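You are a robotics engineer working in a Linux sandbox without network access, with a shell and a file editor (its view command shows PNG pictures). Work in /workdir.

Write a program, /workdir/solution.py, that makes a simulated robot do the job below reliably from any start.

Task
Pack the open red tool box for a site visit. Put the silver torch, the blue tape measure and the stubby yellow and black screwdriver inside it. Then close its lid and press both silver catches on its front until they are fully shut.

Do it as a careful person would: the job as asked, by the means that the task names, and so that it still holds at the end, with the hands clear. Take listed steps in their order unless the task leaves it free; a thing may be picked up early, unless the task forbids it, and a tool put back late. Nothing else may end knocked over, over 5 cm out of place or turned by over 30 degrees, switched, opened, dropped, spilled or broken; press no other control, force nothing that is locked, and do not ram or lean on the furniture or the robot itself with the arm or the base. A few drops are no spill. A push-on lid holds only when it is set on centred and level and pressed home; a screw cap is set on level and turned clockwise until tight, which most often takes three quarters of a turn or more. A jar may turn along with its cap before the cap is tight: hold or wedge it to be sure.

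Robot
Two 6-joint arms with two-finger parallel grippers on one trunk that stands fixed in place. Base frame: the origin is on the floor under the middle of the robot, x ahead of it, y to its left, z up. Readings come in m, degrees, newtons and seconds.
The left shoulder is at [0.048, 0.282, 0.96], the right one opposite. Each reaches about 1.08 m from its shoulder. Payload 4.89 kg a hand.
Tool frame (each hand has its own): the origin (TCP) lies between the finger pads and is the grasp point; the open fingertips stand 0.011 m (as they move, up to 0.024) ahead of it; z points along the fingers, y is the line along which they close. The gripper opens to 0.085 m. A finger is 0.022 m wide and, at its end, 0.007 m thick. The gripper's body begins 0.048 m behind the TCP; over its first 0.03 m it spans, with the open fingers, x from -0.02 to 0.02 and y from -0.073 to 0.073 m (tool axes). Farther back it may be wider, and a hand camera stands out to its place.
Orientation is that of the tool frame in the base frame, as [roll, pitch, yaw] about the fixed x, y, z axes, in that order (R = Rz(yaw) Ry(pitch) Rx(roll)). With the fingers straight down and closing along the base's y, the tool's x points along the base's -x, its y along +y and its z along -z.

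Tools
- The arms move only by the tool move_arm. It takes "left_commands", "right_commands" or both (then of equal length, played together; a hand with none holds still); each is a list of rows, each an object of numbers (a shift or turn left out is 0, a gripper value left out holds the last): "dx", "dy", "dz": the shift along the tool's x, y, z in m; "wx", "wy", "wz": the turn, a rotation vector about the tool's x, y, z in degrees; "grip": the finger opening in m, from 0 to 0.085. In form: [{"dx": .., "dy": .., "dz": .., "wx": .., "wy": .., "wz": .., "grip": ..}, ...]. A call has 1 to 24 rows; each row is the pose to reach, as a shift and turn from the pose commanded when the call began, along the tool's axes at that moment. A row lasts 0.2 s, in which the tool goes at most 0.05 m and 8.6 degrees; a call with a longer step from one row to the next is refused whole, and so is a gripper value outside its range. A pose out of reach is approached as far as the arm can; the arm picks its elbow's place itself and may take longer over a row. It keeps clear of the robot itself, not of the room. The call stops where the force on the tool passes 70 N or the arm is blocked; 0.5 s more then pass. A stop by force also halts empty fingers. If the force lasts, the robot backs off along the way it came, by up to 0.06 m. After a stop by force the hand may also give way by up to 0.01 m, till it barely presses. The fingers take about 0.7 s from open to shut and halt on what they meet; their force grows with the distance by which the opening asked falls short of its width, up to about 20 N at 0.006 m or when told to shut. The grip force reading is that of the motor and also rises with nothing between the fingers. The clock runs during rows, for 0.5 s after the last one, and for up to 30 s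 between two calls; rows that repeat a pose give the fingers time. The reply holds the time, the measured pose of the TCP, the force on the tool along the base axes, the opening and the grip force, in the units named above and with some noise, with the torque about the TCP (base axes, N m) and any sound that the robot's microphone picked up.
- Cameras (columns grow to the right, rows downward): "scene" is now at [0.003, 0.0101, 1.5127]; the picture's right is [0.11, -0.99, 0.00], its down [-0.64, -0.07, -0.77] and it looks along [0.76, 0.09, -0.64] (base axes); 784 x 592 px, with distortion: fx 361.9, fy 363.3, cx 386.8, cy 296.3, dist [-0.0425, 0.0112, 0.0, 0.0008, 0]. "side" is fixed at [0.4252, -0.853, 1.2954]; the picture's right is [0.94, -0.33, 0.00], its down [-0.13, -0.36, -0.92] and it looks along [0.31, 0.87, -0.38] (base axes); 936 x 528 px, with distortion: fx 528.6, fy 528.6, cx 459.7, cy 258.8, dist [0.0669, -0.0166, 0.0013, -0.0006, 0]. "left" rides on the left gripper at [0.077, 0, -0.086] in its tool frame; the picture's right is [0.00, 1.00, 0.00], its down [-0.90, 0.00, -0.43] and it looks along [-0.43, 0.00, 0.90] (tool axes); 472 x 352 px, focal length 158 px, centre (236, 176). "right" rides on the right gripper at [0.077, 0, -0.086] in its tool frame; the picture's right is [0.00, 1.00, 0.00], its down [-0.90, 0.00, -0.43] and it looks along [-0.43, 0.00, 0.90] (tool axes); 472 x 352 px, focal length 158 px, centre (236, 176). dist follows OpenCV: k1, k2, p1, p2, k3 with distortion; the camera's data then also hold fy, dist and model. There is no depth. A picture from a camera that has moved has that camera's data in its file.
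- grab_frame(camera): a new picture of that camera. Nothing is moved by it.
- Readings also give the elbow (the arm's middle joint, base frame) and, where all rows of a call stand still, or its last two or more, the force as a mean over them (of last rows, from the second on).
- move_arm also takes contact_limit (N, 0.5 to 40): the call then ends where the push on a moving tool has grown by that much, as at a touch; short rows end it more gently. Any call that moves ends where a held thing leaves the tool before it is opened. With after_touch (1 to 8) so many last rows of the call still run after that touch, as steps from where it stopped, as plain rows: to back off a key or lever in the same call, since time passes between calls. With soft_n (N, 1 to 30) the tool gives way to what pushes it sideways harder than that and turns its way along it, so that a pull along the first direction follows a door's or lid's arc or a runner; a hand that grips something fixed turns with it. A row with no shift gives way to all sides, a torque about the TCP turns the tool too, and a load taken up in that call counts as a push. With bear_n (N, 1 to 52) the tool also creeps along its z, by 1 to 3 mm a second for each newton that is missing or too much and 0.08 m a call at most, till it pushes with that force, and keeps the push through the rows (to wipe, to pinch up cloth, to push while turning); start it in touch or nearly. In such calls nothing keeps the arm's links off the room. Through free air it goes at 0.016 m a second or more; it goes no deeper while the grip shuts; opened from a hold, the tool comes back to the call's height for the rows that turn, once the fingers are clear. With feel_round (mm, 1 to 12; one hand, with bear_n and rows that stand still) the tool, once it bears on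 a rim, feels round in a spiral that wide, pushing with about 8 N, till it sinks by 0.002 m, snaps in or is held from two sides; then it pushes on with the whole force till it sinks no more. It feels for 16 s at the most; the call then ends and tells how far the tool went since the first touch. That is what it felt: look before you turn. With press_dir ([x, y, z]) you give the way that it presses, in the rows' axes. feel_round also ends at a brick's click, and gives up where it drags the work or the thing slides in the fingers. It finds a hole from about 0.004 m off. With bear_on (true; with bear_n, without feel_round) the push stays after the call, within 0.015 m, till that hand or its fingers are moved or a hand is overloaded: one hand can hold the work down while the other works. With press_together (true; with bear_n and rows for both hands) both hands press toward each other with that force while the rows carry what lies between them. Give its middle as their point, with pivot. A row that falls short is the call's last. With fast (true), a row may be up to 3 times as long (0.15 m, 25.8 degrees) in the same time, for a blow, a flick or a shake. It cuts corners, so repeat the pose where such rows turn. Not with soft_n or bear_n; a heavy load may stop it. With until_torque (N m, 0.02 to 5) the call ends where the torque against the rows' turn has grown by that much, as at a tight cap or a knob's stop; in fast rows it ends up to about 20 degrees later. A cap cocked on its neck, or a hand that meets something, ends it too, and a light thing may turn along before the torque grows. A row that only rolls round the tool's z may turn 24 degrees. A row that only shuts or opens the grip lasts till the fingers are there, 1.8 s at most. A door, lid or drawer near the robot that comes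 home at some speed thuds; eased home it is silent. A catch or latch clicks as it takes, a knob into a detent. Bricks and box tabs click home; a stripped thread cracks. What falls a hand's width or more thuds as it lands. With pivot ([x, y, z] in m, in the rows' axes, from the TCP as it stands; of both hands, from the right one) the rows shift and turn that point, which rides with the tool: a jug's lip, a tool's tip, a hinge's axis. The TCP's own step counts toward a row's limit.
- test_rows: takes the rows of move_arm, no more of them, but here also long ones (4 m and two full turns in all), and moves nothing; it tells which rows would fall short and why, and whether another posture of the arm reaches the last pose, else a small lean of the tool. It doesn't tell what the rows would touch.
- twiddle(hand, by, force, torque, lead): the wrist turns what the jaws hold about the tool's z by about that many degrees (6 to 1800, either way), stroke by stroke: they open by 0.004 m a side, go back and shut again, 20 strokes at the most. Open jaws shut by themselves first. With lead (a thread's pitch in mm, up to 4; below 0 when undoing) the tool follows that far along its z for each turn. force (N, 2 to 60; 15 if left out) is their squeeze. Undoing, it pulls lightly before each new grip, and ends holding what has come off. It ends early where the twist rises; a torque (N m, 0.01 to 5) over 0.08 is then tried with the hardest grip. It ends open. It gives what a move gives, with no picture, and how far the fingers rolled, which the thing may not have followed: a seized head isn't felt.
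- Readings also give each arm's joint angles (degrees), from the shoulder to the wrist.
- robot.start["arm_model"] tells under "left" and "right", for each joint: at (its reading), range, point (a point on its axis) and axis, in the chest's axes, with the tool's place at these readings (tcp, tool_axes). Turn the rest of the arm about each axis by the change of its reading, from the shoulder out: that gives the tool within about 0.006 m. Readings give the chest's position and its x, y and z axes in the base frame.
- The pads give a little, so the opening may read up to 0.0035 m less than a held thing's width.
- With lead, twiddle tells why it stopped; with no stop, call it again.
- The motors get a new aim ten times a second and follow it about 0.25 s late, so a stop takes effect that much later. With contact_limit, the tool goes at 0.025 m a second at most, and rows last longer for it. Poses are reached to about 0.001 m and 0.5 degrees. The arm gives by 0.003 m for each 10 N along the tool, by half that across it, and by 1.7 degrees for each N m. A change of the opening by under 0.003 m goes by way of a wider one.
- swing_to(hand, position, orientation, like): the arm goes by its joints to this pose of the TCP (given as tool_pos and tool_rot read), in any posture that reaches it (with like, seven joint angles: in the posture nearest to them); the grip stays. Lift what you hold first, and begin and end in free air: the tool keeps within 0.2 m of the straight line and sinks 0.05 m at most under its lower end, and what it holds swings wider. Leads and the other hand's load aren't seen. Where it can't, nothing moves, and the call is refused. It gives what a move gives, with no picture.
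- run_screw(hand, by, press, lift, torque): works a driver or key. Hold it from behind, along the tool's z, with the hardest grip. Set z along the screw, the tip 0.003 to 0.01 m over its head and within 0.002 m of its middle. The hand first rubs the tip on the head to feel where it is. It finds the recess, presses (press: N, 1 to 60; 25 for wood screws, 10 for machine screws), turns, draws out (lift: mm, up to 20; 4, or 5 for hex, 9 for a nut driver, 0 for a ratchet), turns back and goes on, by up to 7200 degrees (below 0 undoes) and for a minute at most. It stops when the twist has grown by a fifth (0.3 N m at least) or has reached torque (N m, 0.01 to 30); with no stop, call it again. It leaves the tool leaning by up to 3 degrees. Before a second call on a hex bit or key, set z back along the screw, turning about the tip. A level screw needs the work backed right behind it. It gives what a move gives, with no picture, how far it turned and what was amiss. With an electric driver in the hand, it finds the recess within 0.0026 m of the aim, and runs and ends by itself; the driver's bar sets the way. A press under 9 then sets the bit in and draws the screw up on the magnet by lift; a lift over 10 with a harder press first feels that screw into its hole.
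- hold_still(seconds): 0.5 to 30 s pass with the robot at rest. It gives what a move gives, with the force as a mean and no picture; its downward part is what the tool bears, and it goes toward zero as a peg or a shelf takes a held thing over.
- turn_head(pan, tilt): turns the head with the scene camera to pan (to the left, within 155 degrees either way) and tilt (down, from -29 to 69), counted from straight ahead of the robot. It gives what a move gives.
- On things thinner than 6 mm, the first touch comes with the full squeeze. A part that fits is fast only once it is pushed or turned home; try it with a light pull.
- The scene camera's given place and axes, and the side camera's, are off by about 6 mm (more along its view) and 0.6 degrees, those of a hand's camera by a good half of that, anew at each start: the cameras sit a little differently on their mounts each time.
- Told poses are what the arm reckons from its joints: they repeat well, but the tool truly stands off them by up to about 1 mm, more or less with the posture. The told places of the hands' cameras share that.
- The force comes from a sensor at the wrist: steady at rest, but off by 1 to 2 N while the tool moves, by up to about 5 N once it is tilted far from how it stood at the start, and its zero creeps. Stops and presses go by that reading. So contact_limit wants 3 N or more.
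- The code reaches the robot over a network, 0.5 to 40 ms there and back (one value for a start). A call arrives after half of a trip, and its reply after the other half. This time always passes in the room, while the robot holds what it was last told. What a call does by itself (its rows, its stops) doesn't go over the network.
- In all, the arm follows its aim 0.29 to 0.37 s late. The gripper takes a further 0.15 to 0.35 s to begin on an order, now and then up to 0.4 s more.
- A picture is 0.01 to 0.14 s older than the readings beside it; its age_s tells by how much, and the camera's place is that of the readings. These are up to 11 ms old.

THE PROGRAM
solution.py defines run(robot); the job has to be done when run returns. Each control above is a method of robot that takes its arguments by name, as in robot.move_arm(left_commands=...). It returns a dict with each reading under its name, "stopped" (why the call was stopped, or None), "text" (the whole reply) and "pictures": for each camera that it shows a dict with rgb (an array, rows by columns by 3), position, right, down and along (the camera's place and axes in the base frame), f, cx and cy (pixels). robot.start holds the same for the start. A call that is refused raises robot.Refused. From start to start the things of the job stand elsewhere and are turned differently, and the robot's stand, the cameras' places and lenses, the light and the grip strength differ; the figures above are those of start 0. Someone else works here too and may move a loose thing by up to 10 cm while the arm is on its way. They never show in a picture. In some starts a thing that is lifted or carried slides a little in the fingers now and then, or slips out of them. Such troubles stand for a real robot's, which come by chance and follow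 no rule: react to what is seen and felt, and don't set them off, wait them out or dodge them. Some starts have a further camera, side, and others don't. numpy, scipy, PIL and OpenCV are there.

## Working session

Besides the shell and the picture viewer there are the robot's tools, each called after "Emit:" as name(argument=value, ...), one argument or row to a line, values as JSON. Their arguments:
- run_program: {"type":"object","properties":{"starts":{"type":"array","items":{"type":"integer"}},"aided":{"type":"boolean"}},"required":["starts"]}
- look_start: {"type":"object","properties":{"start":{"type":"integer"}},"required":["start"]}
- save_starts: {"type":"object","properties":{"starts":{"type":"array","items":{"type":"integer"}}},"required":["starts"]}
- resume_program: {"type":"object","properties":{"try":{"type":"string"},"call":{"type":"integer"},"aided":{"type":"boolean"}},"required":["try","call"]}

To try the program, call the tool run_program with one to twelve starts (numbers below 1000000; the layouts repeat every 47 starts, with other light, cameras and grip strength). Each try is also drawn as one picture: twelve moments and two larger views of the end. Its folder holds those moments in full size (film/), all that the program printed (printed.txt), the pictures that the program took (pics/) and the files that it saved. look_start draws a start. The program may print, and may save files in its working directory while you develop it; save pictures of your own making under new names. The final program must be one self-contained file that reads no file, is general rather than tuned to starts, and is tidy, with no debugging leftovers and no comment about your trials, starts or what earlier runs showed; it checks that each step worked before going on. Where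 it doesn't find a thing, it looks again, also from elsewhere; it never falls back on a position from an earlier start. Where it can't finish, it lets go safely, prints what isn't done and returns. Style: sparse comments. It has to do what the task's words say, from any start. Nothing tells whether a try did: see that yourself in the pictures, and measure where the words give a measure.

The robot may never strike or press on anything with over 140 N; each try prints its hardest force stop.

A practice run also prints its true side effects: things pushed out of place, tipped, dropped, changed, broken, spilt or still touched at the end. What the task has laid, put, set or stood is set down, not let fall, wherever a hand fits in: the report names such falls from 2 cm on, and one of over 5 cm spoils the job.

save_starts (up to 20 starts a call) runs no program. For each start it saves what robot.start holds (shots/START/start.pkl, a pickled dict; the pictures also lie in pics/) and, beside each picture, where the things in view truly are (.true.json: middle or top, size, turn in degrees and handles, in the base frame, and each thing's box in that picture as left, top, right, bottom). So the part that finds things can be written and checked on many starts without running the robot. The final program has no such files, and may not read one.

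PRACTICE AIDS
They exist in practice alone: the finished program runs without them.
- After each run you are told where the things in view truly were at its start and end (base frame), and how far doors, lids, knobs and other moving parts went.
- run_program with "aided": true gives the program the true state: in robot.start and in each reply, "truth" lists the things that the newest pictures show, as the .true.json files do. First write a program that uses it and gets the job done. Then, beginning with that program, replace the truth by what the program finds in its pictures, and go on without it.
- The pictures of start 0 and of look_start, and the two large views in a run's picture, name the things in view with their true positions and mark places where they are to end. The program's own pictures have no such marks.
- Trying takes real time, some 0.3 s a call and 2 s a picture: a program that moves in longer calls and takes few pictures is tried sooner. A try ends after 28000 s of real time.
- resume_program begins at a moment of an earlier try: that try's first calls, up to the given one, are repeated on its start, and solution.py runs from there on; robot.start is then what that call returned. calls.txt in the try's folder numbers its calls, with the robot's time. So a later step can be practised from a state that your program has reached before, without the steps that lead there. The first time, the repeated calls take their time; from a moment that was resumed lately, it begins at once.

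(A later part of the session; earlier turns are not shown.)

```bash
cd /workdir; cat src/c_things.py; cat src/c2_bench.py
```

```text
# ---------------------------------------------------------------- the loose things

def round_part(z, *profile):
    """Corners of a body that is round about x, from pairs of x and radius."""
    return np.array([(x, r * cos(a), z + r * sin(a)) for x, r in profile for a in range(0, 360, 30)])


TAPE_CASE = np.vstack([round_part(0.034, (-0.017, 0.033), (0.017, 0.033))[:, [1, 0, 2]],
                       grid((-0.03, 0.03), (-0.014, 0.014), [0.002])])

# In a thing's own frame x runs along it and z up from the bench.
# hold: where it is gripped; width: between the fingers there; roll: how far the hand may lean round x;
# balls: rows of x, y, z, radius that enclose it; parts: its colours, each with the corners of a convex body.
Shape = namedtuple("Shape", "name height hold width roll balls parts")
TORCH = Shape("torch", 0.04, (-0.002, 0, 0.018), 0.029, 22,
              [(x, 0, 0.017, 0.018) for x in (-0.07, -0.045, -0.02, 0.005)]
              + [(0.035, 0, 0.02, 0.022), (0.066, 0, 0.022, 0.027)],
              [("silver", round_part(0.018, (-0.083, 0.012), (0.025, 0.013))),
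               ("silver", round_part(0.022, (0.025, 0.013), (0.045, 0.021), (0.083, 0.021)))])
TAPE = Shape("tape measure", 0.067, (0, 0, 0.04), 0.032, 8,
             [(x, 0, z, 0.026) for x in (-0.017, 0.017) for z in (0.02, 0.047)], [("dark", TAPE_CASE)])
TAPE_FLAT = Shape("tape measure", 0.036, (0, 0, 0.018), 0.067, 8,
                  [(x, y, 0.02, 0.026) for x in (-0.017, 0.017) for y in (-0.014, 0.014)],
                  [("dark", TAPE_CASE[:, [0, 2, 1]] + (0, -0.034, 0.018))])
DRIVER = Shape("screwdriver", 0.033, (-0.023, 0, 0.0165), 0.035, 22,
               [(-0.031, 0, 0.017, 0.02), (-0.012, 0, 0.017, 0.02), (0.018, 0, 0.017, 0.008), (0.041, 0, 0.017, 0.008)],
               [("yellow", round_part(0.017, (-0.047, 0.009), (-0.043, 0.015), (-0.038, 0.017))),
                ("dark", round_part(0.017, (-0.038, 0.017), (-0.024, 0.017), (-0.007, 0.013))),
                ("yellow", round_part(0.016, (-0.007, 0.013), (0.004, 0.013))),
                ("dark", round_part(0.013, (0.025, 0.003), (0.045, 0.003)))])
SHAPES = {TORCH.name: [TORCH], TAPE.name: [TAPE, TAPE_FLAT], DRIVER.name: [DRIVER]}
SURE = 0.3


class Thing(namedtuple("Thing", "shape spot yaw")):
    def blocks(self):
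        return [Block(self.spot, turn(UP, self.yaw), corners.min(0), corners.max(0)) for _, corners in self.shape.parts]

    def hold(self):
        return self.spot + turn(UP, self.yaw) @ self.shape.hold


def plan_view(low, high, cell, z):
    """A grid of points at height z; rows run along x and columns along y."""
    x, y = np.meshgrid(np.arange(low[0], high[0], cell), np.arange(low[1], high[1], cell), indexing="ij")
    return np.stack([x, y, np.full(x.shape, z)], -1)


def disc(radius, cell):
    return cv2.getStructuringElement(cv2.MORPH_ELLIPSE, (2 * round(radius / cell) + 1,) * 2)


def ramp(values, zero, one):
    return np.clip((values - zero) / (one - zero), 0, 1)


def colours(view, box, points, cell):
    """How far each point of a plan view shows each colour, and whether it is in sight."""
    pixels = view.project(points)
    lowest = (-np.inf, -np.inf, points[0, 0, 2])
    seen = sample(view.open * (1 - view.cover(np.maximum(part.corners(), lowest) for part in box.solids())), pixels)
    r, g, b = cv2.split(sample(view.rgb, pixels) + 1)
    plain = 1 - sample(view.red, pixels)
    gleam = cv2.morphologyEx(g, cv2.MORPH_TOPHAT, disc(0.022, cell))
    return {"silver": seen * ramp(gleam / (g + 60), 0.04, 0.25) * ramp(b / g, 0.7, 0.85) * ramp(g, 70, 120),
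            "dark": seen * plain * ramp(np.log(np.maximum(r, g)), np.log(150), np.log(60)) * ramp(b / r, 0.5, 0.7),
            "yellow": seen * ramp(b / g, 0.75, 0.55) * ramp(g / r, 0.55, 0.7) * ramp(g, 45, 70),
            "seen": seen}


def stencils(thing, eye, points, cell):
    """For each of the thing's colours, masks of where a plan view from eye shows it and of what lies round that."""
    axes, corner = turn(UP, thing.yaw), points[0, 0]
    names = sorted({colour for colour, _ in thing.shape.parts})
    parts = [(colour, corners @ axes.T + thing.spot - eye) for colour, corners in thing.shape.parts]
    labels = np.zeros(points.shape[:2], np.uint8)
    for colour, rays in sorted(parts, key=lambda part: -np.linalg.norm(part[1].mean(0))):
        flat = (eye + rays * (corner[2] - eye[2]) / rays[:, 2:] - corner)[:, 1::-1] / cell
        cv2.fillConvexPoly(labels, cv2.convexHull((flat * 16).astype(np.int32)), 1 + names.index(colour), shift=4)
    near = cv2.dilate(labels, disc(0.009, cell)) > 0
    return [(colour, np.float32(labels == i), np.float32(near & (labels != i))) for i, colour in enumerate(names, 1)]


def likeness(sums, areas):
    """Colour within the stencils less colour round them. sums: by colour, within or round, showing it or in sight."""
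    sums = np.asarray(sums)
    shares = [(within[0] / np.maximum(within[1], 0.7 * area), around[0] / (around[1] + 1))
              for (within, around), area in zip(sums, areas)]
    return np.prod([np.maximum(a - b, 0) for a, b in shares], axis=0) ** (1 / len(areas))


def fit_thing(views, thing, box, cell=0.0015):
    reach = max(np.abs(corners).max() for _, corners in thing.shape.parts) + 0.03
    points = plan_view(thing.spot - reach, thing.spot + reach, cell, BENCH + thing.shape.height / 2)
    sights = [(view.place()[0], colours(view, box, points, cell)) for view in views]

    def score(pose):
        trial, sums = Thing(thing.shape, np.append(pose[:2], BENCH), pose[2]), 0
        for eye, maps in sights:
            masks = stencils(trial, eye, points, cell)
            sums += np.array([[[np.vdot(mask, maps[key]) for key in (colour, "seen")] for mask in pair]
                              for colour, *pair in masks])
        return likeness(sums, [within.sum() + 1 for _, within, _ in masks])
    value, pose = climb(score, (*thing.spot[:2], thing.yaw), (0.004, 0.004, 10), 4)
    return value, Thing(thing.shape, np.append(pose[:2], BENCH), pose[2])


def find_things(views, name, box, low, high, count=3, cell=0.004):
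    """The likeliest poses of the thing between the corners low and high, each with its likeness, best first."""
    found, border = [], 25
    for shape in SHAPES[name]:
        level = BENCH + shape.height / 2
        points = plan_view(np.subtract(low, border * cell), np.add(high, border * cell), cell, level)
        each = [colours(view, box, points, cell) for view in views]
        maps = {key: sum(one[key] for one in each) for key in each[0]}
        patch = points[:2 * border + 1, :2 * border + 1]
        middle = np.append(patch[border, border, :2], BENCH)
        scores, yaws = [], range(0, 360, 15)
        for yaw in yaws:
            masks = stencils(Thing(shape, middle, yaw), middle + UP, patch, cell)
            sums = [[[cv2.matchTemplate(maps[key], mask, cv2.TM_CCORR) for key in (colour, "seen")] for mask in pair]
                    for colour, *pair in masks]
            scores.append(likeness(sums, [within.sum() for _, within, _ in masks]))
        scores = np.array(scores)
        for _ in range(count):
            k, i, j = np.unravel_index(scores.argmax(), scores.shape)
            if scores[k, i, j] < 0.1:
                break
            near = np.s_[:, max(i - 12, 0):i + 13, max(j - 12, 0):j + 13]
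            scores[near] = 0
            first = Thing(shape, np.append(points[i + border, j + border, :2], BENCH), yaws[k])
            turned = Thing(shape, first.spot + 2 * (first.hold() - first.spot) * (1, 1, 0), first.yaw + 180)
            found.append(max((fit_thing(views, thing, box) for thing in (first, turned)), key=lambda fit: fit[0]))
    return sorted(found, key=lambda fit: -fit[0])


# ---------------------------------------------------------------- the bench and what else stands on it

def bench_edge(view):
    """The x at which the light bench top begins."""
    points = plan_view((0.35, -0.7), (0.8, 0.7), 0.004, BENCH)
    level = np.percentile(sample(view.rgb, view.project(points))[..., 2], 60, axis=1)
    return points[8 + np.argmax(np.convolve(level, np.repeat((1, -1), 8), "valid")), 0, 0]


def stereo_points(view, others):
    """Where the view's textured pixels lie, found by laying the other pictures over it at height after height."""
    def detail(v):
        fine = cv2.GaussianBlur(np.sqrt(v.rgb), (0, 0), 0.8)
        return np.clip(fine - cv2.GaussianBlur(fine, (0, 0), 2.5), -0.6, 0.6)

    def energy(image):
        return cv2.GaussianBlur(cv2.transform(image * image, np.ones((1, 3))), (9, 9), 2)

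    heights = view.place()[0][2] - 1 / np.arange(0.8, 8, 0.06)
    corners = np.float32(view.centre + grid((-30, 30), (-70, -10)))
    mine, size = detail(view), view.size.tolist()
    texture = energy(mine)
    chosen = np.nonzero((texture > 0.03) & (view.open > 0))
    costs = np.zeros((len(heights), len(chosen[0])), np.float32)
    for other in others:
        theirs = detail(other) + 3 * (1 - other.open[..., None])
        for cost, z in zip(costs, heights):
            warp = cv2.getPerspectiveTransform(np.float32(other.project(view.on_level(corners, z))), corners)
            unlike = energy(cv2.warpPerspective(theirs, warp, size, borderValue=(3, 3, 3)) - mine)
            cost += np.minimum(unlike[chosen] / texture[chosen], 1)
    best, least = costs.argmin(0), costs.min(0)
    rival = np.where(np.abs(np.arange(len(heights))[:, None] - best) > 5, costs, np.inf).min(0)
    sure = (least < 1.15) & (rival > least + 0.5)
    return view.on_level(np.column_stack(chosen[::-1])[sure], heights[best[sure]])


def raised_points(views, cell=0.006):
    """Points that two of the pictures agree to stand above the bench."""
    clouds = [stereo_points(view, [v for v in views if v is not view]) for view in views]
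    eye = views[0].place()[0]
    clouds = [c[(c[:, 2] > BENCH + 0.014) & (np.linalg.norm(c - eye, axis=1) < 0.55)] for c in clouds]
    points = np.vstack([a[cKDTree(b).query(a, k=[8], distance_upper_bound=0.006)[0][:, 0] < 1]
                        for a, b in itertools.permutations(clouds, 2)])
    return np.unique(np.round(points / cell), axis=0) * cell
```

```bash
cd /workdir; cat src/d_arm.py
```

```text
# ---------------------------------------------------------------- the arms

HAND_CAMERA = np.array([0.077, 0, -0.086])
NO_BALLS = np.zeros((0, 4))
RELEASE = 0.016


def fingertip(gap):
    """How far the fingertips stand ahead of the TCP."""
    return np.sqrt(0.057 ** 2 - (gap / 2 - 0.006) ** 2) - 0.033


def hand_balls(gap, pads=True):
    """Rows of x, y, z, radius in the tool frame that enclose the gripper and its camera."""
    tip, y = fingertip(gap), gap / 2
    knuckle = -0.054 - 0.34 * gap
    side = [(0, y + 0.016, tip - 0.05, 0.017), (0, y / 2 + 0.04, (tip - 0.05 + knuckle) / 2, 0.014),
            (0, 0.058, knuckle, 0.014), (0, y / 2 + 0.01, -0.054, 0.021)]
    if pads:
        side += [(x, y + 0.006, tip - z, 0.008) for x in (-0.005, 0.005) for z in (0.007, 0.018, 0.029)]
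    body = [(0, 0, -0.078, 0.028), (0.083, 0, -0.097, 0.021), (0.055, 0, -0.112, 0.014), (-0.044, 0, -0.098, 0.027)]
    body += [(0, 0, z, 0.043) for z in (-0.115, -0.145, -0.175, -0.205, -0.235, -0.262)]
    return np.vstack([side, np.multiply(side, (1, -1, 1, 1)), body])


class Room:
    """What the arm has to keep clear of: blocks, and all that lies under the clutter's points."""

    def __init__(self, blocks, clutter):
        self.blocks = blocks
        columns = (np.reshape(clutter, (-1, 1, 3)) - np.outer(np.arange(0, 0.2, 0.02), UP)).reshape(-1, 3)
        self.clutter = cKDTree(columns[columns[:, 2] > BENCH]) if len(clutter) else None

    def distance(self, points):
        least = np.min([block.distance(points) for block in self.blocks], axis=0)
        if self.clutter is not None:
            low = points[..., 2] < self.clutter.maxes[2] + 0.08
            least[low] = np.minimum(least[low], self.clutter.query(points[low], distance_upper_bound=0.08)[0])
        return least


def cheapest(cost, low, high, rng, count=600):
    """Random search between the bounds, narrowing in on the best rows. Gives the cost and the row."""
    low, high = np.array(low, float), np.array(high, float)
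    rows = rng.uniform(low, high, (count, len(low)))
    costs = cost(rows)
    for keep, spread in ((40, 0.15), (25, 0.1), (15, 0.07), (8, 0.05), (4, 0.03), (2, 0.015)):
        best = np.argsort(costs)[:keep]
        fresh = rows[rng.choice(best, count // 3)]
        fresh = np.clip(fresh + rng.normal(0, spread, fresh.shape) * (high - low), low, high)
        rows, costs = np.vstack([rows[best], fresh]), np.concatenate([costs[best], cost(fresh)])
    return costs.min(), rows[np.argmin(costs)]


def shortest_path(costs, free):
    """Node numbers from 0 to 1, or None. Only the edges that come into question are tested."""
    free = functools.cache(free)
    for _ in range(250):
        onward, path = dijkstra(costs, indices=1, return_predecessors=True)[1], [0]
        if onward[0] < 0:
            return None
        while path[-1] != 1:
            path.append(onward[path[-1]])
        blocked = [(a, b) for a, b in zip(path, path[1:]) if not free(a, b)]
        if not blocked:
            return path
        for a, b in blocked:
            costs[a, b] = costs[b, a] = np.inf
    return None


def tighten(path, free):
    """Drops the corners of a path, or draws them in, as far as it stays free."""
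    for pull in (0.5, 0.3, 0.15):
        for i in range(len(path) - 2, 0, -1):
            before, corner, after = path[i - 1:i + 2]
            corner = corner + pull * ((before + after) / 2 - corner)
            if free(before, after):
                del path[i]
            elif free(before, corner) and free(corner, after):
                path[i] = corner
    return path


class Arm:
    """A posture is heading, shoulder, elbow, and the tool's pitch, sway and spin, in degrees."""
    UPPER, FORE, OFFSET, WRIST, HAND = 0.425, 0.392, 0.134, 0.1, 0.242
    BARRED = 100

    def __init__(self, robot, side):
        self.robot, self.side, self.reply = robot, side, robot.start
        self.base = np.add(robot.start["chest position"], robot.start["arm_model"][side]["point"][0])
        self.inward = -1 if side == "left" else 1
        self.heard = ""
        self.load = NO_BALLS
        self.rest = np.array([-20.0 * self.inward, -5, 90, 0, 0, 0])

    def reading(self, name):
        return self.reply[f"{self.side}_{name}"]

    @property
    def gap(self):
        return self.reading("finger_gap")

    @property
    def holding(self):
        return len(self.load) > 0 and self.gap > 0.004

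    @property
    def pose(self):
        axes = Rotation.from_euler("xyz", self.reading("tool_rot"), degrees=True).as_matrix()
        return np.array(self.reading("tool_pos")), axes

    @property
    def posture(self):
        return self.solve(*self.pose)[0]

    def hand(self):
        return np.vstack([hand_balls(self.gap), self.load])

    def body(self):
        """Balls in the base frame that cover the arm and its load as they stand."""
        tcp, axes, points = self.links(self.posture)
        hand = self.hand()
        hand[:, :3] = tcp + hand[:, :3] @ axes.T
        upper = np.linspace(self.base, self.reading("elbow"), 10)
        upper += self.inward * self.OFFSET * turn(UP, self.posture[0])[:, 1]
        upper = np.vstack([upper, np.linspace(upper[-1], self.reading("elbow"), 4)])
        return np.vstack([hand, np.insert(points, 3, 0.05, axis=1), np.insert(upper, 3, 0.07, axis=1)])

    def solve(self, tcp, axes):
        """The postures for these poses, and how many degrees each keeps from the joints' ends."""
        x, y, z = np.moveaxis(tcp - self.HAND * axes[..., 2] - self.base, -1, 0)
        radius = np.maximum(np.hypot(x, y), self.OFFSET)
        heading = np.degrees(np.arctan2(y, x) - self.inward * np.arcsin(self.OFFSET / radius))
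        m = turn(UP, -heading) @ axes
        pitch = np.degrees(np.arctan2(-m[..., 0, 2], -m[..., 2, 2]))
        sway = np.degrees(np.arcsin(np.clip(m[..., 1, 2], -1, 1)))
        spin = np.degrees(np.arctan2(m[..., 1, 0], m[..., 1, 1]))
        out = np.sqrt(radius ** 2 - self.OFFSET ** 2) - self.WRIST * cos(pitch)
        rise = z + self.WRIST * sin(pitch)
        bend = (out ** 2 + rise ** 2 - self.UPPER ** 2 - self.FORE ** 2) / (2 * self.UPPER * self.FORE)
        elbow = np.degrees(np.arccos(np.clip(bend, -1, 1)))
        lift = np.arctan2(self.FORE * sin(elbow), self.UPPER + self.FORE * cos(elbow))
        shoulder = np.degrees(np.arctan2(out, rise) - lift)
        slack = np.min([elbow - 14 - 150 * np.maximum(bend - 1, 0), 140 - elbow, 74 - np.abs(sway),
                        169 - np.abs(spin), 105 - shoulder], axis=0)
        return np.stack([heading, shoulder, elbow, pitch, sway, spin], -1), slack

    def links(self, postures):
        """The tool's poses at these postures, and points along the forearm and wrist."""
        heading, shoulder, elbow, pitch, sway, spin = np.moveaxis(postures, -1, 0)
        plane = turn(UP, heading)
        start = self.base + self.UPPER * (plane @ turn(LEFT, shoulder))[..., 2]
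        end = start + self.FORE * (plane @ turn(LEFT, shoulder + elbow))[..., 2]
        across = self.inward * self.OFFSET * plane[..., 1]
        pitched = plane @ turn(LEFT, pitch)
        onward = self.WRIST * pitched[..., 0]
        axes = pitched @ turn(AHEAD, sway) @ FINGERS_DOWN @ turn(UP, spin)
        points = [start + (end - start) * k for k in np.linspace(0.15, 1, 12)]
        points += [end + across * k for k in (-0.13, 0.3, 0.55, 0.8)] + [end + across + onward * k for k in (-0.2, 0.1, 0.4, 0.7)]
        return end + across + onward + self.HAND * axes[..., 2], axes, np.stack(points, -2)

    def clearances(self, postures, balls, room, floor):
        tcp, axes, points = self.links(postures)
        points = np.concatenate([points, tcp[..., None, :] + balls[..., :3] @ np.swapaxes(axes, -1, -2)], -2)
        radii = np.full(points.shape[:-1], 0.043)
        radii[..., -balls.shape[-2]:] = balls[..., 3]
        return np.minimum(room.distance(points), points[..., 2] - floor) - radii

    def strain(self, tcp, axes, balls, room, want=0.025, need=0.005):
        """A cost for each row of poses that grows near the joints' ends and near the room; BARRED or more if unfit."""
        postures, slack = self.solve(tcp, axes)
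        clear = self.clearances(postures, balls, room, BENCH - want).min(1)
        slack = slack.min(1)
        crowding = (np.maximum(want - clear, 0) / 0.01) ** 2
        unfit = (slack < 0) | (clear.min(1) < need) | (np.abs(np.diff(postures, axis=1)).max((1, 2)) > 90)
        return crowding.max(1) + 0.2 * crowding.sum(1) + np.maximum(14 - slack, 0) / 7 + self.BARRED * unfit

    def route(self, start, goal, balls, room, rng, nearest=0.35):
        """Postures that lead clear of the room from start to goal, with the tool's x beyond nearest if it may be."""
        nearest = min(nearest, *self.links(np.array([start, goal]))[0][:, 0]) - 0.005

        def length(a, b):
            return np.linalg.norm((a - b) * (1, 1, 0.6, 0.5, 0.5, 0.25), axis=-1)

        def clear(postures):
            return self.clearances(postures, balls, room, BENCH + 0.02).min(-1)
        ends = [(start, clear(start)), (goal, clear(goal))]

        def allowed(postures, margin):
            ease = np.min([c - 0.003 + 0.001 * length(postures, end) for end, c in ends], axis=0)
            return (clear(postures) > np.minimum(margin, ease)) & (self.links(postures)[0][:, 0] > nearest)

        def free(a, b, margin):
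            return allowed(np.linspace(a, b, int(length(a, b)) + 3), margin).all()

        for margin in (0.035, 0.025, 0.012):
            if free(start, goal, margin):
                return [start, goal]
            scatter = rng.uniform(0, 1, (1200, 1))
            via = start + (goal - start) * np.clip(rng.uniform(-0.2, 1.2, scatter.shape), 0, 1)
            tcp, axes, _ = self.links(via + scatter * rng.normal(0, (0.1, 0.1, 0.1, 22, 22, 50), via.shape))
            tcp += scatter * rng.normal(0, 0.1, tcp.shape) + rng.uniform(0, 0.42, scatter.shape) * UP
            via, slack = self.solve(tcp, axes)
            handy = (tcp[:, 0] < 0.95) & (tcp[:, 2] < 1.3) & (np.abs(tcp[:, 1] - self.base[1] / 2) < 0.55)
            nodes = np.vstack([start, goal, via[(slack > 0) & handy & allowed(via, margin + 0.005)][:300]])
            path = shortest_path(length(nodes[:, None], nodes) ** 1.5, lambda a, b: free(nodes[a], nodes[b], margin))
            if path:
                return tighten(list(nodes[path]), lambda a, b: free(a, b, margin))
            nearest -= 0.04
        raise Trouble(f"no clear way for the {self.side} arm")

    def send(self, rows, **options):
        self.reply = self.robot.move_arm(**{f"{self.side}_commands": rows}, **options)
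        self.heard += str(self.reply.get("heard", ""))
        return not self.reply["stopped"]

    def follow(self, poses, step=0.04, settle=0, **options):
        """Leads the tool through the poses. False if it was stopped on the way."""
        path = [self.pose]
        for tcp, axes in poses:
            here, facing = path[-1]
            twist = Rotation.from_matrix(facing.T @ axes).as_rotvec()
            count = max(1, math.ceil(np.linalg.norm(tcp - here) / step), math.ceil(np.linalg.norm(twist) / 0.145))
            path += [(here + (tcp - here) * k, facing @ Rotation.from_rotvec(twist * k).as_matrix())
                     for k in np.arange(1, count + 1) / count]
        path += [path[-1]] * settle
        for i in range(0, len(path) - 1, 24):
            here, facing = path[i]
            shifts = [(*(tcp - here) @ facing, *Rotation.from_matrix(facing.T @ axes).as_rotvec(degrees=True))
                      for tcp, axes in path[i + 1:i + 25]]
            rows = [dict(zip(("dx", "dy", "dz", "wx", "wy", "wz"), map(float, shift))) for shift in shifts]
            if not self.send(rows, **options):
                return False
        return True

    def go(self, tcp, axes, **options):
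        return self.follow([(tcp, axes)], **options)

    def travel(self, postures, step=0.04):
        poses = []
        for a, b in zip(postures, postures[1:]):
            tcp, axes, _ = self.links(np.linspace(a, b, 21))
            twist = Rotation.from_matrix(np.swapaxes(axes[:-1], 1, 2) @ axes[1:]).magnitude()
            count = math.ceil(20 * max(np.linalg.norm(np.diff(tcp, axis=0), axis=1).max() / step, twist.max() / 0.14))
            poses += zip(*self.links(np.linspace(a, b, max(count, 1) + 1)[1:])[:2])
        if not self.follow(poses, step=0.048, settle=1) or np.linalg.norm(self.pose[0] - poses[-1][0]) > 0.012:
            raise Trouble(f"the {self.side} arm did not arrive ({self.reply['stopped']})")

    def grip(self, gap):
        self.send([{"grip": float(min(gap, 0.085))}] * 3)

    def release(self):
        self.grip(self.gap + RELEASE)
        self.load = NO_BALLS
```

```bash
cd /workdir; cat src/e_plans.py
```

```text
# ---------------------------------------------------------------- planning the hand's poses

def vantage(rows, target):
    """Three poses a little apart from which the hand's camera sees the target."""
    lean_x, lean_y, spin, distance = rows.T
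    sight = turn(AHEAD, lean_x) @ turn(LEFT, lean_y) @ turn(UP, spin) @ FINGERS_DOWN
    axes = (sight @ turn(LEFT, 8))[:, None]
    eye = target - distance[:, None] * sight[..., 2]
    return eye[:, None] + apply(axes, np.array([(0, 0, 0), (0.015, 0.05, 0), (0.045, -0.025, 0)]) - HAND_CAMERA), axes


def plan_vantage(arm, room, target, rng, distance=0.32):
    spin_now = arm.posture[5]

    def cost(rows):
        tcp, axes = vantage(rows, target)
        eye = tcp[:, :1] + apply(axes, HAND_CAMERA)
        sight = eye + (target - eye) * np.linspace(0, 0.7, 12)[:, None]
        hidden = np.maximum(0.05 - room.distance(sight).min(1), 0) / 0.01
        turned = (arm.solve(tcp, axes)[0][:, 0, 5] - spin_now) / 120
        return (arm.strain(tcp, axes, hand_balls(0.085), room, 0.04, 0.02) + hidden + turned ** 2
                + (rows[:, 0] ** 2 + rows[:, 1] ** 2) / 400 + (rows[:, 3] - distance) / 0.05)
    value, row = cheapest(cost, (-40, -40, -180, distance), (40, 40, 180, distance + 0.12), rng, 300)
    tcp, axes = vantage(row[None], target)
    return value + np.linalg.norm(target - arm.base) / 0.1, [(p, axes[0, 0]) for p in tcp[0]]


Transfer = namedtuple("Transfer", "gap load above grasp over place placed")
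# Where a thing may be set down: within half of origin along axes, at cost(spots, yaws), coming from depth above.
Site = namedtuple("Site", "origin axes half depth cost")


def tilted(yaw, roll, pitch):
    return turn(UP, yaw) @ turn(AHEAD, roll) @ turn(LEFT, pitch) @ FINGERS_DOWN


def site_in_box(box, shape):
    """The torch belongs in the middle and each small thing at one end, so that the hand has room for all."""
    lane = {TAPE.name: -0.13, TORCH.name: 0, DRIVER.name: 0.13}[shape.name] * math.copysign(1, box.axes[1, 1])
    return Site(box.origin + box.SHEET * UP, box.axes, (0.05, 0.16), 0.165,
                lambda spots, yaws: np.log1p(((box.to_local(spots)[:, 1] - lane) / 0.03) ** 2) * 2)


def site_on_bench(taker, shape, room, bare):
    """Bare bench from which the other arm can take the thing."""
    hand, balls = hand_balls(shape.width + 0.026), np.array(shape.balls)

    def cost(spots, yaws):
        tcp = (spots + turn(UP, yaws) @ shape.hold)[:, None] + np.outer((0.01, 0.1, 0.25), UP)
        taking = np.min([taker.strain(tcp, tilted(yaws + flip, 0, 0)[:, None], hand, room, 0.04, 0.015)
                         for flip in (0, 180)], axis=0)
        around = (bare(spots[:, None] + apply(turn(UP, yaws)[:, None], balls[:, :3])) - balls[:, 3]).min(1)
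        return taking + (np.maximum(0.05 - around, 0) / 0.015) ** 2 + taker.BARRED * (around < 0.012)
    return Site(np.array([0.72, 0, BENCH]), np.eye(3), (0.2, 0.4), 0.1, cost)


def plan_transfer(arm, thing, site, room, rng):
    """Chooses the grasp together with the place, so that the thing is set down about level."""
    shape = thing.shape
    gap, release = min(shape.width + 0.026, 0.085), shape.width + RELEASE
    balls = np.array(shape.balls)

    def lay_out(rows, flip):
        pitch, roll, x, y, yaw, place_roll, skew, lean = rows.T
        axes = tilted(thing.yaw + flip, roll, pitch)
        down = np.abs(axes[:, 2])
        lowest = np.max([down @ (0.011, g / 2 + 0.007, fingertip(g)) for g in (gap, shape.width)], axis=0)
        ahead = np.maximum((lowest + 0.004 - shape.hold[2]) / down[:, 2], 0.004)[:, None]
        grasp = thing.hold() - ahead * axes[..., 2]
        in_hand = np.swapaxes(turn(UP, flip) @ tilted(0, 0, pitch), 1, 2)
        load = np.tile(balls, (len(rows), 1, 1))
        load[..., :3] = apply(in_hand[:, None], balls[:, :3] - shape.hold) + (ahead * UP)[:, None]
        place_axes = tilted(yaw + flip, place_roll, pitch + skew)
        spot = site.origin + np.column_stack([x, y]) @ site.axes[:, :2].T
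        place = spot + turn(UP, yaw) @ shape.hold - ahead * place_axes[..., 2]
        rise = UP - lean[:, None] * place_axes[..., 2] * (1, 1, 0)
        return ahead[:, 0], Transfer(gap, load, grasp - 0.085 * axes[..., 2], (grasp, axes),
                                     place + site.depth * rise, (place, place_axes), (spot, yaw))

    def cost(rows, flip):
        ahead, plan = lay_out(rows, flip)
        total = ((rows[:, [0, 1, 5, 6]] / (30, 12, 15, 7)) ** 2).sum(1) + site.cost(*plan.placed)
        for (tcp, axes), top, count, opening in ((plan.grasp, plan.above, 3, gap), (plan.place, plan.over, 6, release)):
            hand = np.concatenate([np.tile(hand_balls(opening), (len(rows), 1, 1)), plan.load], 1)[:, None]
            total += arm.strain(np.linspace(tcp, top, count, axis=1), axes[:, None], hand, room)
        return total + arm.BARRED * (ahead > fingertip(shape.width) - 0.005)

    high = np.array([50, shape.roll, *site.half, 200, shape.roll, 12, 1.5])
    low = np.append(-high[:-1], -0.5)
    value, row, flip = min(((*cheapest(lambda rows: cost(rows, flip), low, high, rng, 900), flip) for flip in (0, 180)),
                           key=lambda found: found[0])
    plan = lay_out(row[None], flip)[1]
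    (grasp, axes), (place, place_axes), (spot, yaw) = ([v[0] for v in pair] for pair in (plan.grasp, plan.place, plan.placed))
    return value, Transfer(gap, plan.load[0], (plan.above[0], axes), (grasp, axes), (plan.over[0], place_axes),
                           (place, place_axes), Thing(shape, spot, yaw))


def lid_poses(rows, angles, box, flip):
    """Poses that keep the lid's tab between the open fingers, resting on the lower one, and the play left.

    The tool's slope against the lid grows on the way down, so that at last only the tab is borne
    and no finger lies between lid and rim.
    """
    first_slope, first_side, last_side, gap = rows.T[..., None]
    done = np.clip((box.LID_OPEN - angles) / (box.LID_OPEN - 12), 0, 1)
    slope, side = first_slope + (40 - first_slope) * done, first_side + (last_side - first_side) * done
    back, across, upward = np.moveaxis(turn(UP, side) @ turn(LEFT, -slope), -1, 0)
    axes = frame(-back, flip * upward)
    (edge, _, tab_under), (tab_end, tab_side, tab_top) = box.TAB
    half = gap[..., None] / 2 * upward
    deeper = 0.014 * np.clip((38 - np.abs(slope)) / 15, 0, 1)
    tips = np.stack([edge + 0.005 - deeper + 0.011 * np.abs(sin(side)) - np.abs(half[..., 0]),
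                     0.012 * sin(side) + np.sign(slope) * half[..., 1], np.zeros(side.shape)], -1)
    pad = grid(np.linspace(0, 0.036, 13), (-0.011, 0, 0.011)) @ np.stack([back, across], -2)

    def room_left(sign, slab, tab):
        x, y, z = np.moveaxis((tips + sign * half)[..., None, :] + pad, -1, 0)
        face = np.where(x < edge, slab, np.where((x < tab_end) & (np.abs(y) < tab_side), tab, -sign))
        return (sign * (z - face)).min(-1)
    under, above = room_left(-1, box.SLAB[0][2], tab_under), room_left(1, box.SLAB[1][2], tab_top)
    tcp = tips + under[..., None] * UP + fingertip(gap)[..., None] * back
    hinge, lid_axes = box.lid_frame(angles)
    return hinge + apply(lid_axes, tcp), lid_axes @ axes, under + above


LidPlan = namedtuple("LidPlan", "gap ready swing land leave")


def plan_lid(arm, box, room, rng):
    """The room is given without the lid."""
    lid_room = Room(box.lid_solids(), [])
    outward, _, behind = box.lid_frame(box.lid)[1].T

    def path(rows, angles, flip):
        tcp, axes, play = lid_poses(rows, angles, box, flip)
        tcp[:, 0] -= play[:, :1] / 2 * behind
        ready = tcp[:, :1] + 0.045 * outward
        leave = tcp[:, -1:] + 0.03 * box.axes[:, 0] - 0.05 * axes[:, -1:, :, 2]
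        return np.concatenate([ready, tcp, leave], 1), axes[:, [0, *range(len(angles)), -1]], play

    def cost(rows, flip):
        angles = np.linspace(box.lid, 0, 9)
        tcp, axes, play = path(rows, angles, flip)
        hand = hand_balls(0.07, pads=False)
        hinge, lid_axes = box.lid_frame(angles)
        unturn = box.lid_frame(box.lid)[1] @ np.swapaxes(lid_axes, 1, 2)
        points = (tcp[:, 1:-1, None] - hinge + hand[:, :3] @ np.swapaxes(axes[:, 1:-1], -1, -2))
        clear = (lid_room.distance(hinge + apply(unturn[:, None], points)) - hand[:, 3]).min((1, 2))
        least = play.min(1)
        return (arm.strain(tcp, axes, hand, room, 0.015, 0.003) + (((rows[:, :3] - (10, 0, 0)) / (35, 45, 60)) ** 2).sum(1)
                + ((least - 0.016) / 0.006) ** 2 + (np.maximum(0.008 - clear, 0) / 0.004) ** 2
                + arm.BARRED * ((least < 0.006) | (clear < 0)))

    value, row, flip = min(((*cheapest(lambda rows: cost(rows, flip), (-55, -65, -95, 0.045), (40, 65, 95, 0.078), rng, 300),
                             flip) for flip in (1, -1)), key=lambda found: found[0])
    landing = np.arange(6, -1.3, -0.4)
    swing = np.concatenate([np.arange(box.lid, 60, -2.0), np.arange(min(box.lid, 60), 7, -3.0)])
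    tcp, axes, _ = path(row[None], np.concatenate([swing, landing]), flip)
    poses = list(zip(tcp[0], axes[0]))
    return value, LidPlan(row[3], poses[0], poses[1:1 + len(swing)], poses[1 + len(swing):-1], poses[-1])


CatchPlan = namedtuple("CatchPlan", "ready lift home leave")


def plan_catch(arm, box, catch, room, rng):
    """The shut fingers slope in under the thumb tab, lift it most of its arc, then press the lever to the box."""
    angles = np.array([82, 70, 58, 46, 35, 25])
    finger = np.array([(x, y, z) for z in np.linspace(-0.012, 0.024, 19) for x in (-0.011, 0.011)
                       for y in np.multiply((-1, 1), 0.014 if z < 0.017 else 0.007)])

    def path(rows, face):
        tilt, side = rows.T
        sloped = turn(UP, side) @ turn(LEFT, tilt) @ FINGERS_DOWN
        axes = sloped @ turn(UP, face)
        touch = sloped @ (0.013 if face % 180 else 0.011, 0, 0.007) - 0.014 * sin(side)[:, None] * LEFT
        lift = box.thumb_tab(catch, angles) - touch[:, None]
        x, y, _ = np.moveaxis(lift[:, -1:] + finger @ np.swapaxes(axes, 1, 2), -1, 0)
        foremost = np.where(np.abs(y - catch) < 0.017, x, 1).min(1)
        home = lift[:, -1] - (foremost - box.CATCH_FACE)[:, None] * AHEAD
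        beside = lift[:, 0] - 0.035 * unit(axes[..., 2] * (1, 1, 0)) + 0.008 * AHEAD
        ready, leave = beside + 0.06 * UP, home + 0.02 * AHEAD - 0.012 * axes[..., 2]
        points = np.concatenate([np.stack([ready, beside], 1), lift, np.stack([home, leave, leave - 0.06 * axes[..., 2]], 1)], 1)
        return box.to_world(points), (box.axes @ axes)[:, None]

    def cost(rows, face):
        return (arm.strain(*path(rows, face), hand_balls(0, pads=False), room, 0.015, 0.002)
                + (((rows - (52, 0)) / (12, 55)) ** 2).sum(1) + 0.5 * (face % 180 > 0))

    value, row, face = min(((*cheapest(lambda rows: cost(rows, face), (35, -115), (68, 115), rng, 120), face)
                            for face in (0, 90, 180, 270)), key=lambda found: found[0])
    tcp, axes = path(row[None], face)
    poses = [(p, axes[0, 0]) for p in tcp[0]]
    return value, CatchPlan(poses[0], poses[1:-3], poses[-3], poses[-2:])
```

```bash
cd /workdir; cat src/f_job.py; cat src/z_dev.py src/z_stub.py; cat tsurvey.py; cat lg.sh
```

```text
# ---------------------------------------------------------------- the job

class Job:
    def __init__(self, robot):
        self.robot = robot
        self.arms = [Arm(robot, "left"), Arm(robot, "right")]
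        self.mounts = Mounts()
        self.rng = np.random.default_rng(0)
        self.box = None
        self.edge = None
        self.things = {}
        self.clutter = np.zeros((0, 3))
        self.packed = set()
        self.shut_catches = set()

    def other(self, arm):
        return self.arms[arm is self.arms[0]]

    def not_done(self):
        left = [f"pack the {name}" for name in SHAPES if name not in self.packed]
        left += ["close the lid"] * (self.box is None or self.box.lid > 0)
        return left + [f"shut catch {i + 1}" for i, y in enumerate(ToolBox.CATCHES) if y not in self.shut_catches]

    # Moving about

    def room(self, arm, without=None, **parts):
        idle = self.other(arm)
        blocks = [Block(*idle.links(idle.rest)[:2], (-0.08, -0.08, -0.32), (0.11, 0.08, 0.025))]
        blocks += [thing.block() for name, thing in self.things.items() if name != without]
        return Room(blocks + (self.box.solids(**parts) if self.box else []), self.clutter)

    def move(self, arm, posture):
        arm.travel(arm.route(arm.posture, posture, arm.hand(), self.room(arm), self.rng))

    def park(self, arm):
        if np.abs(arm.posture - arm.rest).max() > 3:
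            self.move(arm, arm.rest)

    def reach(self, arm, pose):
        self.park(self.other(arm))
        self.move(arm, arm.solve(*pose)[0])

    def best_plan(self, what, planner):
        (cost, plan), arm = min(((planner(arm), arm) for arm in self.arms), key=lambda option: option[0][0])
        if cost >= Arm.BARRED:
            raise Trouble(f"found no safe way to {what}")
        return arm, plan

    # Looking

    def view(self, camera):
        picture = self.robot.grab_frame(camera=camera)["pictures"][camera]
        return View(camera, picture, self.mounts, np.vstack([arm.body() for arm in self.arms]))

    def wide_views(self):
        for arm in self.arms:
            self.park(arm)
        return [self.view(camera) for camera in CAMERAS]

    def close_views(self, target):
        arm, poses = self.best_plan("look there", lambda arm: plan_vantage(arm, self.room(arm), target, self.rng))
        self.reach(arm, poses[0])
        if arm.gap < 0.08:
            arm.grip(0.085)
        views = [self.view(arm.side)]
        for pose in poses[1:]:
            arm.go(*pose, settle=1)
            views.append(self.view(arm.side))
        return views

    def find_box(self, views):
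        """Brings the box's pose up to date. True if it has moved."""
        before = self.box
        lid, facing = (before.lid, before.pose[2]) if before else (ToolBox.LID_OPEN, 0)
        value, box = search_box(views, lid, facing)
        if value < 0.4 or (before and red_match(views)(before) > value - 0.1):
            box = before
        if box is None:
            raise Trouble("the tool box is not in sight")
        self.box = fit_box(views, box, self.mounts) or box
        return before is None or np.abs((self.box.pose - before.pose) / (0.006, 0.006, 2)).max() > 1

    def check_box(self, arm):
        if self.find_box([self.view("scene"), self.view(arm.side)]):
            raise Trouble("the tool box has moved")

    def look_at(self, target):
        """Takes in what lies round the target from close by. Gives the names of the things seen there."""
        views = self.close_views(target)
        self.find_box(views + [self.view("scene")])
        seen = set()
        for name in SHAPES if self.box.lid else ():
            found = find_things(views, name, self.box, target[:2] - 0.2, target[:2] + 0.2)
            if found and found[0][0] > SURE:
                self.things[name] = found[0][1]
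                seen.add(name)
        elsewhere = np.linalg.norm(self.clutter[:, :2] - target[:2], axis=1) > 0.1
        points = np.vstack([self.clutter[elsewhere], raised_points(views)])
        known = Room(self.box.red_parts() + self.box.solids() + [thing.block() for thing in self.things.values()], [])
        self.clutter = points[known.distance(points) > 0.02]
        return seen

    def survey(self):
        """Notes the likeliest place of each thing not yet known, and gives all likely spots."""
        views = self.wide_views()
        self.find_box(views)
        self.edge = self.edge or bench_edge(views[0])
        spots = {}
        for name in SHAPES:
            found = find_things(views, name, self.box, (self.edge, -0.85), (1.05, 0.85))
            spots[name] = [thing.spot for _, thing in found]
            if found:
                self.things.setdefault(name, found[0][1])
        return spots

    def leads(self, name):
        if name in self.things:
            yield self.things.pop(name).spot
        spots = self.survey()[name]
        self.things.pop(name, None)
        yield from spots
        yield self.box.origin
        for y in (-0.55, -0.3, 0, 0.3, 0.55):
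            yield np.array([self.edge + 0.15, y, BENCH])

    def seek(self, name):
        for spot in self.leads(name):
            try:
                if name in self.look_at(spot):
                    return self.things[name]
            except Trouble as trouble:
                print(trouble)
        raise Trouble(f"the {name} is nowhere to be seen")

    # Packing

    def choose_transfer(self, thing):
        """Into the box if that is easy; else first to a spot on the bench for the other arm."""
        shape = thing.shape
        site = site_in_box(self.box, shape)
        rooms = {arm: self.room(arm, without=shape.name) for arm in self.arms}
        options = []
        nearer, farther = sorted(self.arms, key=lambda arm: np.linalg.norm(arm.base - thing.spot))
        for arm in (nearer, farther):
            cost, plan = plan_transfer(arm, thing, site, rooms[arm], self.rng)
            if cost < 7:
                return arm, plan
            options.append((cost, arm, plan))
        bare = bare_bench([self.view("scene"), self.view(farther.side)], self.edge)
        first, plan = plan_transfer(nearer, thing, site_on_bench(farther, shape, rooms[farther], bare), rooms[nearer], self.rng)
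        second, _ = plan_transfer(farther, plan.placed, site, rooms[farther], self.rng)
        options.append((first + second + 5, nearer, plan))
        cost, arm, plan = min(options, key=lambda option: option[0])
        if cost >= Arm.BARRED:
            raise Trouble(f"found no safe way to move the {shape.name}")
        return arm, plan

    def glance(self, arm, thing, spread):
        """The thing as the hand's camera shows it now, near where it was, or None."""
        spot = thing.spot[:2]
        found = find_things([self.view(arm.side)], thing.shape.name, self.box, spot - spread, spot + spread)
        return found[0][1] if found and found[0][0] > SURE else None

    def pick_up(self, arm, thing, plan):
        name = thing.shape.name
        arm.grip(plan.gap)
        self.reach(arm, plan.above)
        now = self.glance(arm, thing, 0.03)
        if not now or np.linalg.norm(now.hold() - thing.hold()) > 0.012 or abs(sin(now.yaw - thing.yaw)) > 0.25:
            raise Trouble(f"the {name} has moved")
        tcp, axes = plan.grasp
        tcp = tcp + now.hold() - thing.hold()
        arm.go(tcp, axes, step=0.005, contact_limit=6)
        if np.linalg.norm(arm.pose[0] - tcp) > 0.004:
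            arm.go(*plan.above)
            raise Trouble(f"the fingers met something above the {name}")
        arm.grip(0)
        if abs(arm.gap - thing.shape.width) > 0.008:
            arm.grip(plan.gap)
            arm.go(*plan.above)
            raise Trouble(f"the grip missed the {name}")
        arm.load = plan.load

    def set_down(self, arm, over, place):
        tcp, axes = place
        rise = (over[0] - tcp) / (over[0] - tcp)[2]
        if arm.go(tcp + 0.025 * rise, axes, step=0.01, contact_limit=7):
            arm.go(tcp - 0.01 * rise, axes, step=0.0025, contact_limit=5)
        if arm.holding and 0.008 < arm.pose[0][2] - tcp[2] < 0.06:
            arm.go(tcp, axes, step=0.0025, contact_limit=8)
        if not arm.holding:
            raise Trouble("the load slipped out")
        if arm.pose[0][2] - tcp[2] > 0.035:
            arm.go(*over, step=0.02)
            raise Trouble("the load met something on its way down")
        arm.release()
        arm.go(*over, step=0.03, settle=1)

    def let_go(self, arm):
        """Lowers what the hand still holds till it rests on something, and opens."""
        tcp, axes = arm.pose
        if arm.holding:
            arm.go(tcp + (BENCH + 0.015 - tcp[2]) * UP, axes, step=0.005, contact_limit=5)
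            arm.release()
            arm.go(tcp, axes)
        arm.load = NO_BALLS

    def transfer(self, thing):
        name = thing.shape.name
        arm, plan = self.choose_transfer(thing)

        def way(start, goal):
            balls = np.vstack([hand_balls(thing.shape.width), plan.load])
            return arm.route(arm.solve(*start)[0], arm.solve(*goal)[0], balls, self.room(arm, name), self.rng, self.edge + 0.06)
        outward = way(plan.above, plan.over)
        self.pick_up(arm, thing, plan)
        try:
            if not arm.go(*plan.above, step=0.02) or not arm.holding:
                raise Trouble("the load slipped out")
            arm.travel(outward, 0.03)
            self.check_box(arm)
            self.set_down(arm, plan.over, plan.place)
        except Trouble:
            arm.grip(0)
            if arm.holding:
                arm.travel(way(arm.pose, plan.above), 0.03)
                self.set_down(arm, plan.above, plan.grasp)
            raise
        finally:
            self.let_go(arm)
            self.things[name] = thing._replace(spot=np.append(arm.pose[0][:2], BENCH))
        self.things[name] = self.glance(arm, plan.placed, 0.06) or plan.placed

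    def pack(self):
        setbacks = dict.fromkeys(SHAPES, 0)
        while len(self.packed) < len(SHAPES):
            name = min((name for name in SHAPES if name not in self.packed), key=lambda name: int(setbacks[name]))
            if setbacks[name] >= 6:
                raise Trouble(f"gave up on the {name}")
            try:
                thing = self.seek(name)
                if not self.box.holds(thing.spot):
                    self.transfer(thing)
                if self.box.holds(self.things[name].spot):
                    self.packed.add(name)
                setbacks[name] += 0.4
            except Trouble as trouble:
                print(trouble)
                setbacks[name] += 1

    # Closing

    def close_lid(self):
        arm, plan = self.best_plan("close the lid", lambda arm: plan_lid(arm, self.box, self.room(arm, lid=False), self.rng))
        arm.grip(plan.gap + 0.02)
        self.reach(arm, plan.ready)
        self.check_box(arm)
        if not arm.go(*plan.swing[0], step=0.005, contact_limit=5):
            arm.go(*plan.ready)
            raise Trouble("the fingers met the lid")
        arm.grip(plan.gap)
        if arm.follow(plan.swing[1:]):
            arm.follow(plan.land, contact_limit=6)
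        arm.go(*plan.leave, step=0.01)
        self.box = ToolBox(self.box.pose, 0)
        self.look_at(self.box.to_world((0.1, 0, 0.04)))

    def shut_catch(self, y):
        arm, plan = self.best_plan("shut a catch", lambda arm: plan_catch(arm, self.box, y, self.room(arm, skip_catch=y), self.rng))
        arm.grip(0)
        self.reach(arm, plan.ready)
        self.check_box(arm)
        arm.heard = ""
        if arm.follow(plan.lift, step=0.005, contact_limit=5):
            arm.go(plan.home[0] - 0.003 * self.box.axes[:, 0], plan.home[1], step=0.001, contact_limit=4)
        arm.follow(plan.leave, step=0.02)
        if "click" not in arm.heard:
            raise Trouble("the catch did not click")
        self.shut_catches.add(y)

    def persist(self, step, *arguments):
        for _ in range(3):
            try:
                return step(*arguments)
            except Trouble as trouble:
                print(trouble)
        return step(*arguments)

    def do(self):
        self.survey()
        self.pack()
        self.look_at(self.box.origin)
        self.persist(self.close_lid)
        for y in ToolBox.CATCHES:
            self.persist(self.shut_catch, y)


def run(robot):
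    job = Job(robot)
    try:
        job.do()
    except (Trouble, robot.Refused) as trouble:
        print(trouble)
    for arm in job.arms:
        job.park(arm)
    print("Not done: " + ", ".join(job.not_done()) if job.not_done() else "Done.")

import pickle as _pk, time as _tm
TRUTH={}; _PICS=[]; _F=open('log.txt','w'); _T0=_tm.time()
np.set_printoptions(precision=1,suppress=True,linewidth=200)
def _log(*a): print(f'{_tm.time()-_T0:.0f}',*a,file=_F,flush=True)
def _upd(r):
    for t in r.get('truth') or []: TRUTH[t['name']]=t
def _true_box():
    T=TRUTH
    a=np.array(T['left tool box catch']['pivot']);b=np.array(T['right tool box catch']['pivot']);h=np.array(T['tool box lid']['pivot'])
    f=(a+b)/2-h; l=b-a; yaw=np.degrees(np.angle(complex(*f[:2])+complex(*l[:2])*-1j))
    c=(a+b)/2*0.103/0.212+h*0.109/0.212
    return np.array([c[0],c[1],yaw])
def _view(self,camera):
    import sys
    r=self.robot.grab_frame(camera=camera); _upd(r)
    who=[]; f=sys._getframe(1)
    while f: who.append(f.f_code.co_name); f=f.f_back
    B=np.vstack([arm.body() for arm in self.arms])
    _PICS.append(dict(cam=camera,balls=B,edge=self.edge,who=who[:6],truth=dict(TRUTH),gaps=[a.gap for a in self.arms],mounts=self.mounts.error.copy(),box=self.box and (self.box.pose,self.box.lid),
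        things={k:(t.shape.size,t.spot,t.yaw) for k,t in self.things.items()},clutter=self.clutter.astype(np.float16)))
    _pk.dump(_PICS,open('meta.pkl','wb'))
    return View(camera,r['pictures'][camera],self.mounts,B)
Job.view=_view
def _wrap(owner,name,after=None,before=None):
    f=getattr(owner,name) if owner else globals()[name]
    def g(*a,**k):
        if before: before(*a,**k)
        r=f(*a,**k)
        if after: after(r,*a,**k)
        return r
    if owner: setattr(owner,name,g)
    else: globals()[name]=g
def _sent(r,arm,rows,**k):
    _upd(arm.reply); T=TRUTH
    st=[T[n].get('now') for n in ('tool box lid','left tool box catch','right tool box catch') if n in T]
    _log('  mv',arm.side[0],len(rows),k.get('contact_limit',''),rows[0].get('grip',''),'t',round(arm.reply['clock']),np.round(arm.pose[0]*1e3),'gap',round(arm.gap*1e3,1),'F',arm.reading('ft_force'),st,arm.reply.get('heard',''),(arm.reply['stopped'] or '')[:75])
_wrap(Arm,'send',_sent)
def _boxed(r,job,views,*a):
    p=job.box.pose
    if TRUTH: t=_true_box(); e=np.r_[(p-t)[:2]*1e3,(p[2]-t[2]+180)%360-180]
    else: e=''
    _log('box',[v.name[0] for v in views],p*(1e3,1e3,1),job.box.lid,'err',e,'moved',r,'pic',len(_PICS))
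_wrap(Job,'find_box',_boxed)
for _n in ('plan_transfer','plan_lid','plan_catch','plan_vantage'):
    _wrap(None,_n,lambda r,arm,*a,_n=_n,**k:_log(_n,arm.side,round(r[0],1)))
_wrap(Arm,'route',lambda r,*a,**k:_log('route',len(r),r[-1]))
for _n in ('seek','close_lid','shut_catch'):
    _wrap(Job,_n,None,lambda job,*a,_n=_n:_log('==',_n,*a))
def _found(r,views,name,*a,**k):
    t=TRUTH.get({'screwdriver':'stubby screwdriver'}.get(name,name))
    _log('find',name,[v.name[0] for v in views],'pic',len(_PICS),[(round(float(s),2),th.shape.size[2],np.round(th.spot[:2]*1e3).tolist(),round(float(th.yaw))) for s,th in r[:2]],t and (t['centre'],t['yaw'],t.get('tilt')))
_wrap(None,'find_things',_found)
_ti=Trouble.__init__
def _tr(self,*a): _ti(self,*a); _log('TROUBLE',*a)
Trouble.__init__=_tr
_wrap(Job,'do',None,lambda job:_upd(job.robot.start))

SURE=0.5
def find_things(views, name, box, low, high):
    t=TRUTH.get({'screwdriver':'stubby screwdriver'}.get(name,name))
    if not t or t['centre'][2]<0.7 or np.any(np.array(t['centre'][:2])<np.array(low)-.02) or np.any(np.array(t['centre'][:2])>high): return []
    sh=SHAPES[name][-1 if t.get('tilt',0)>45 else 0]
    return [(1.0,Thing(sh,np.array([*t['centre'][:2],BENCH]),t['yaw']))]
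def raised_points(views): return np.zeros((0,3))
def bare_bench(views, edge):
    b=ToolBox(_true_box())
    return lambda p: np.minimum(np.minimum(p[...,0]-edge-0.03,0.86-p[...,0]),b.red_parts()[0].distance(p))
from lib import *
for s in map(int,sys.argv[1:]):
    j,V=start_job(s); tb=j.box; j.box=None; j.find_box(V); o=f'{s}'; t0=time.time()
    for n in SHAPES:
        F=find_things(V,n,j.box,(j.edge,-0.85),(1.05,0.85)); t=j.things[n]
        d=[np.linalg.norm(f.hold()[:2]-t.hold()[:2]) for _,f in F]; k=next((i for i,x in enumerate(d) if x<0.03),None)
        w=next(((v,f) for (v,f),x in zip(F,d) if x>=0.03),None)
        o+=' | '+('MISS' if k is None else f'{"" if k==0 else "RANK "}{F[k][0]:.2f} {d[k]*1e3:2.0f}mm {(F[k][1].yaw-t.yaw+180)%360-180:4.0f}{"F" if F[k][1].shape is TAPE_FLAT else ""}')+(f' x {w[0]:.2f} {w[1].spot[:2]}' if w else '')
    print(o,f'{time.time()-t0:.1f}s',flush=True)
#!/bin/bash
# lg.sh run pattern before after [nth]
f=runs/$1/log.txt; n=$(grep -n "$2" $f | sed -n "${5:-1}p" | cut -d: -f1); a=$((n-$3)); [ $a -lt 1 ] && a=1
echo "--- $1 $2"; sed -n "$a,$((n+$4))p" $f | sed 's/\[105.0, 70.0, 70.0\]//; s/the force on the tool changed by as much.*/force/' | cut -c1-170
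```

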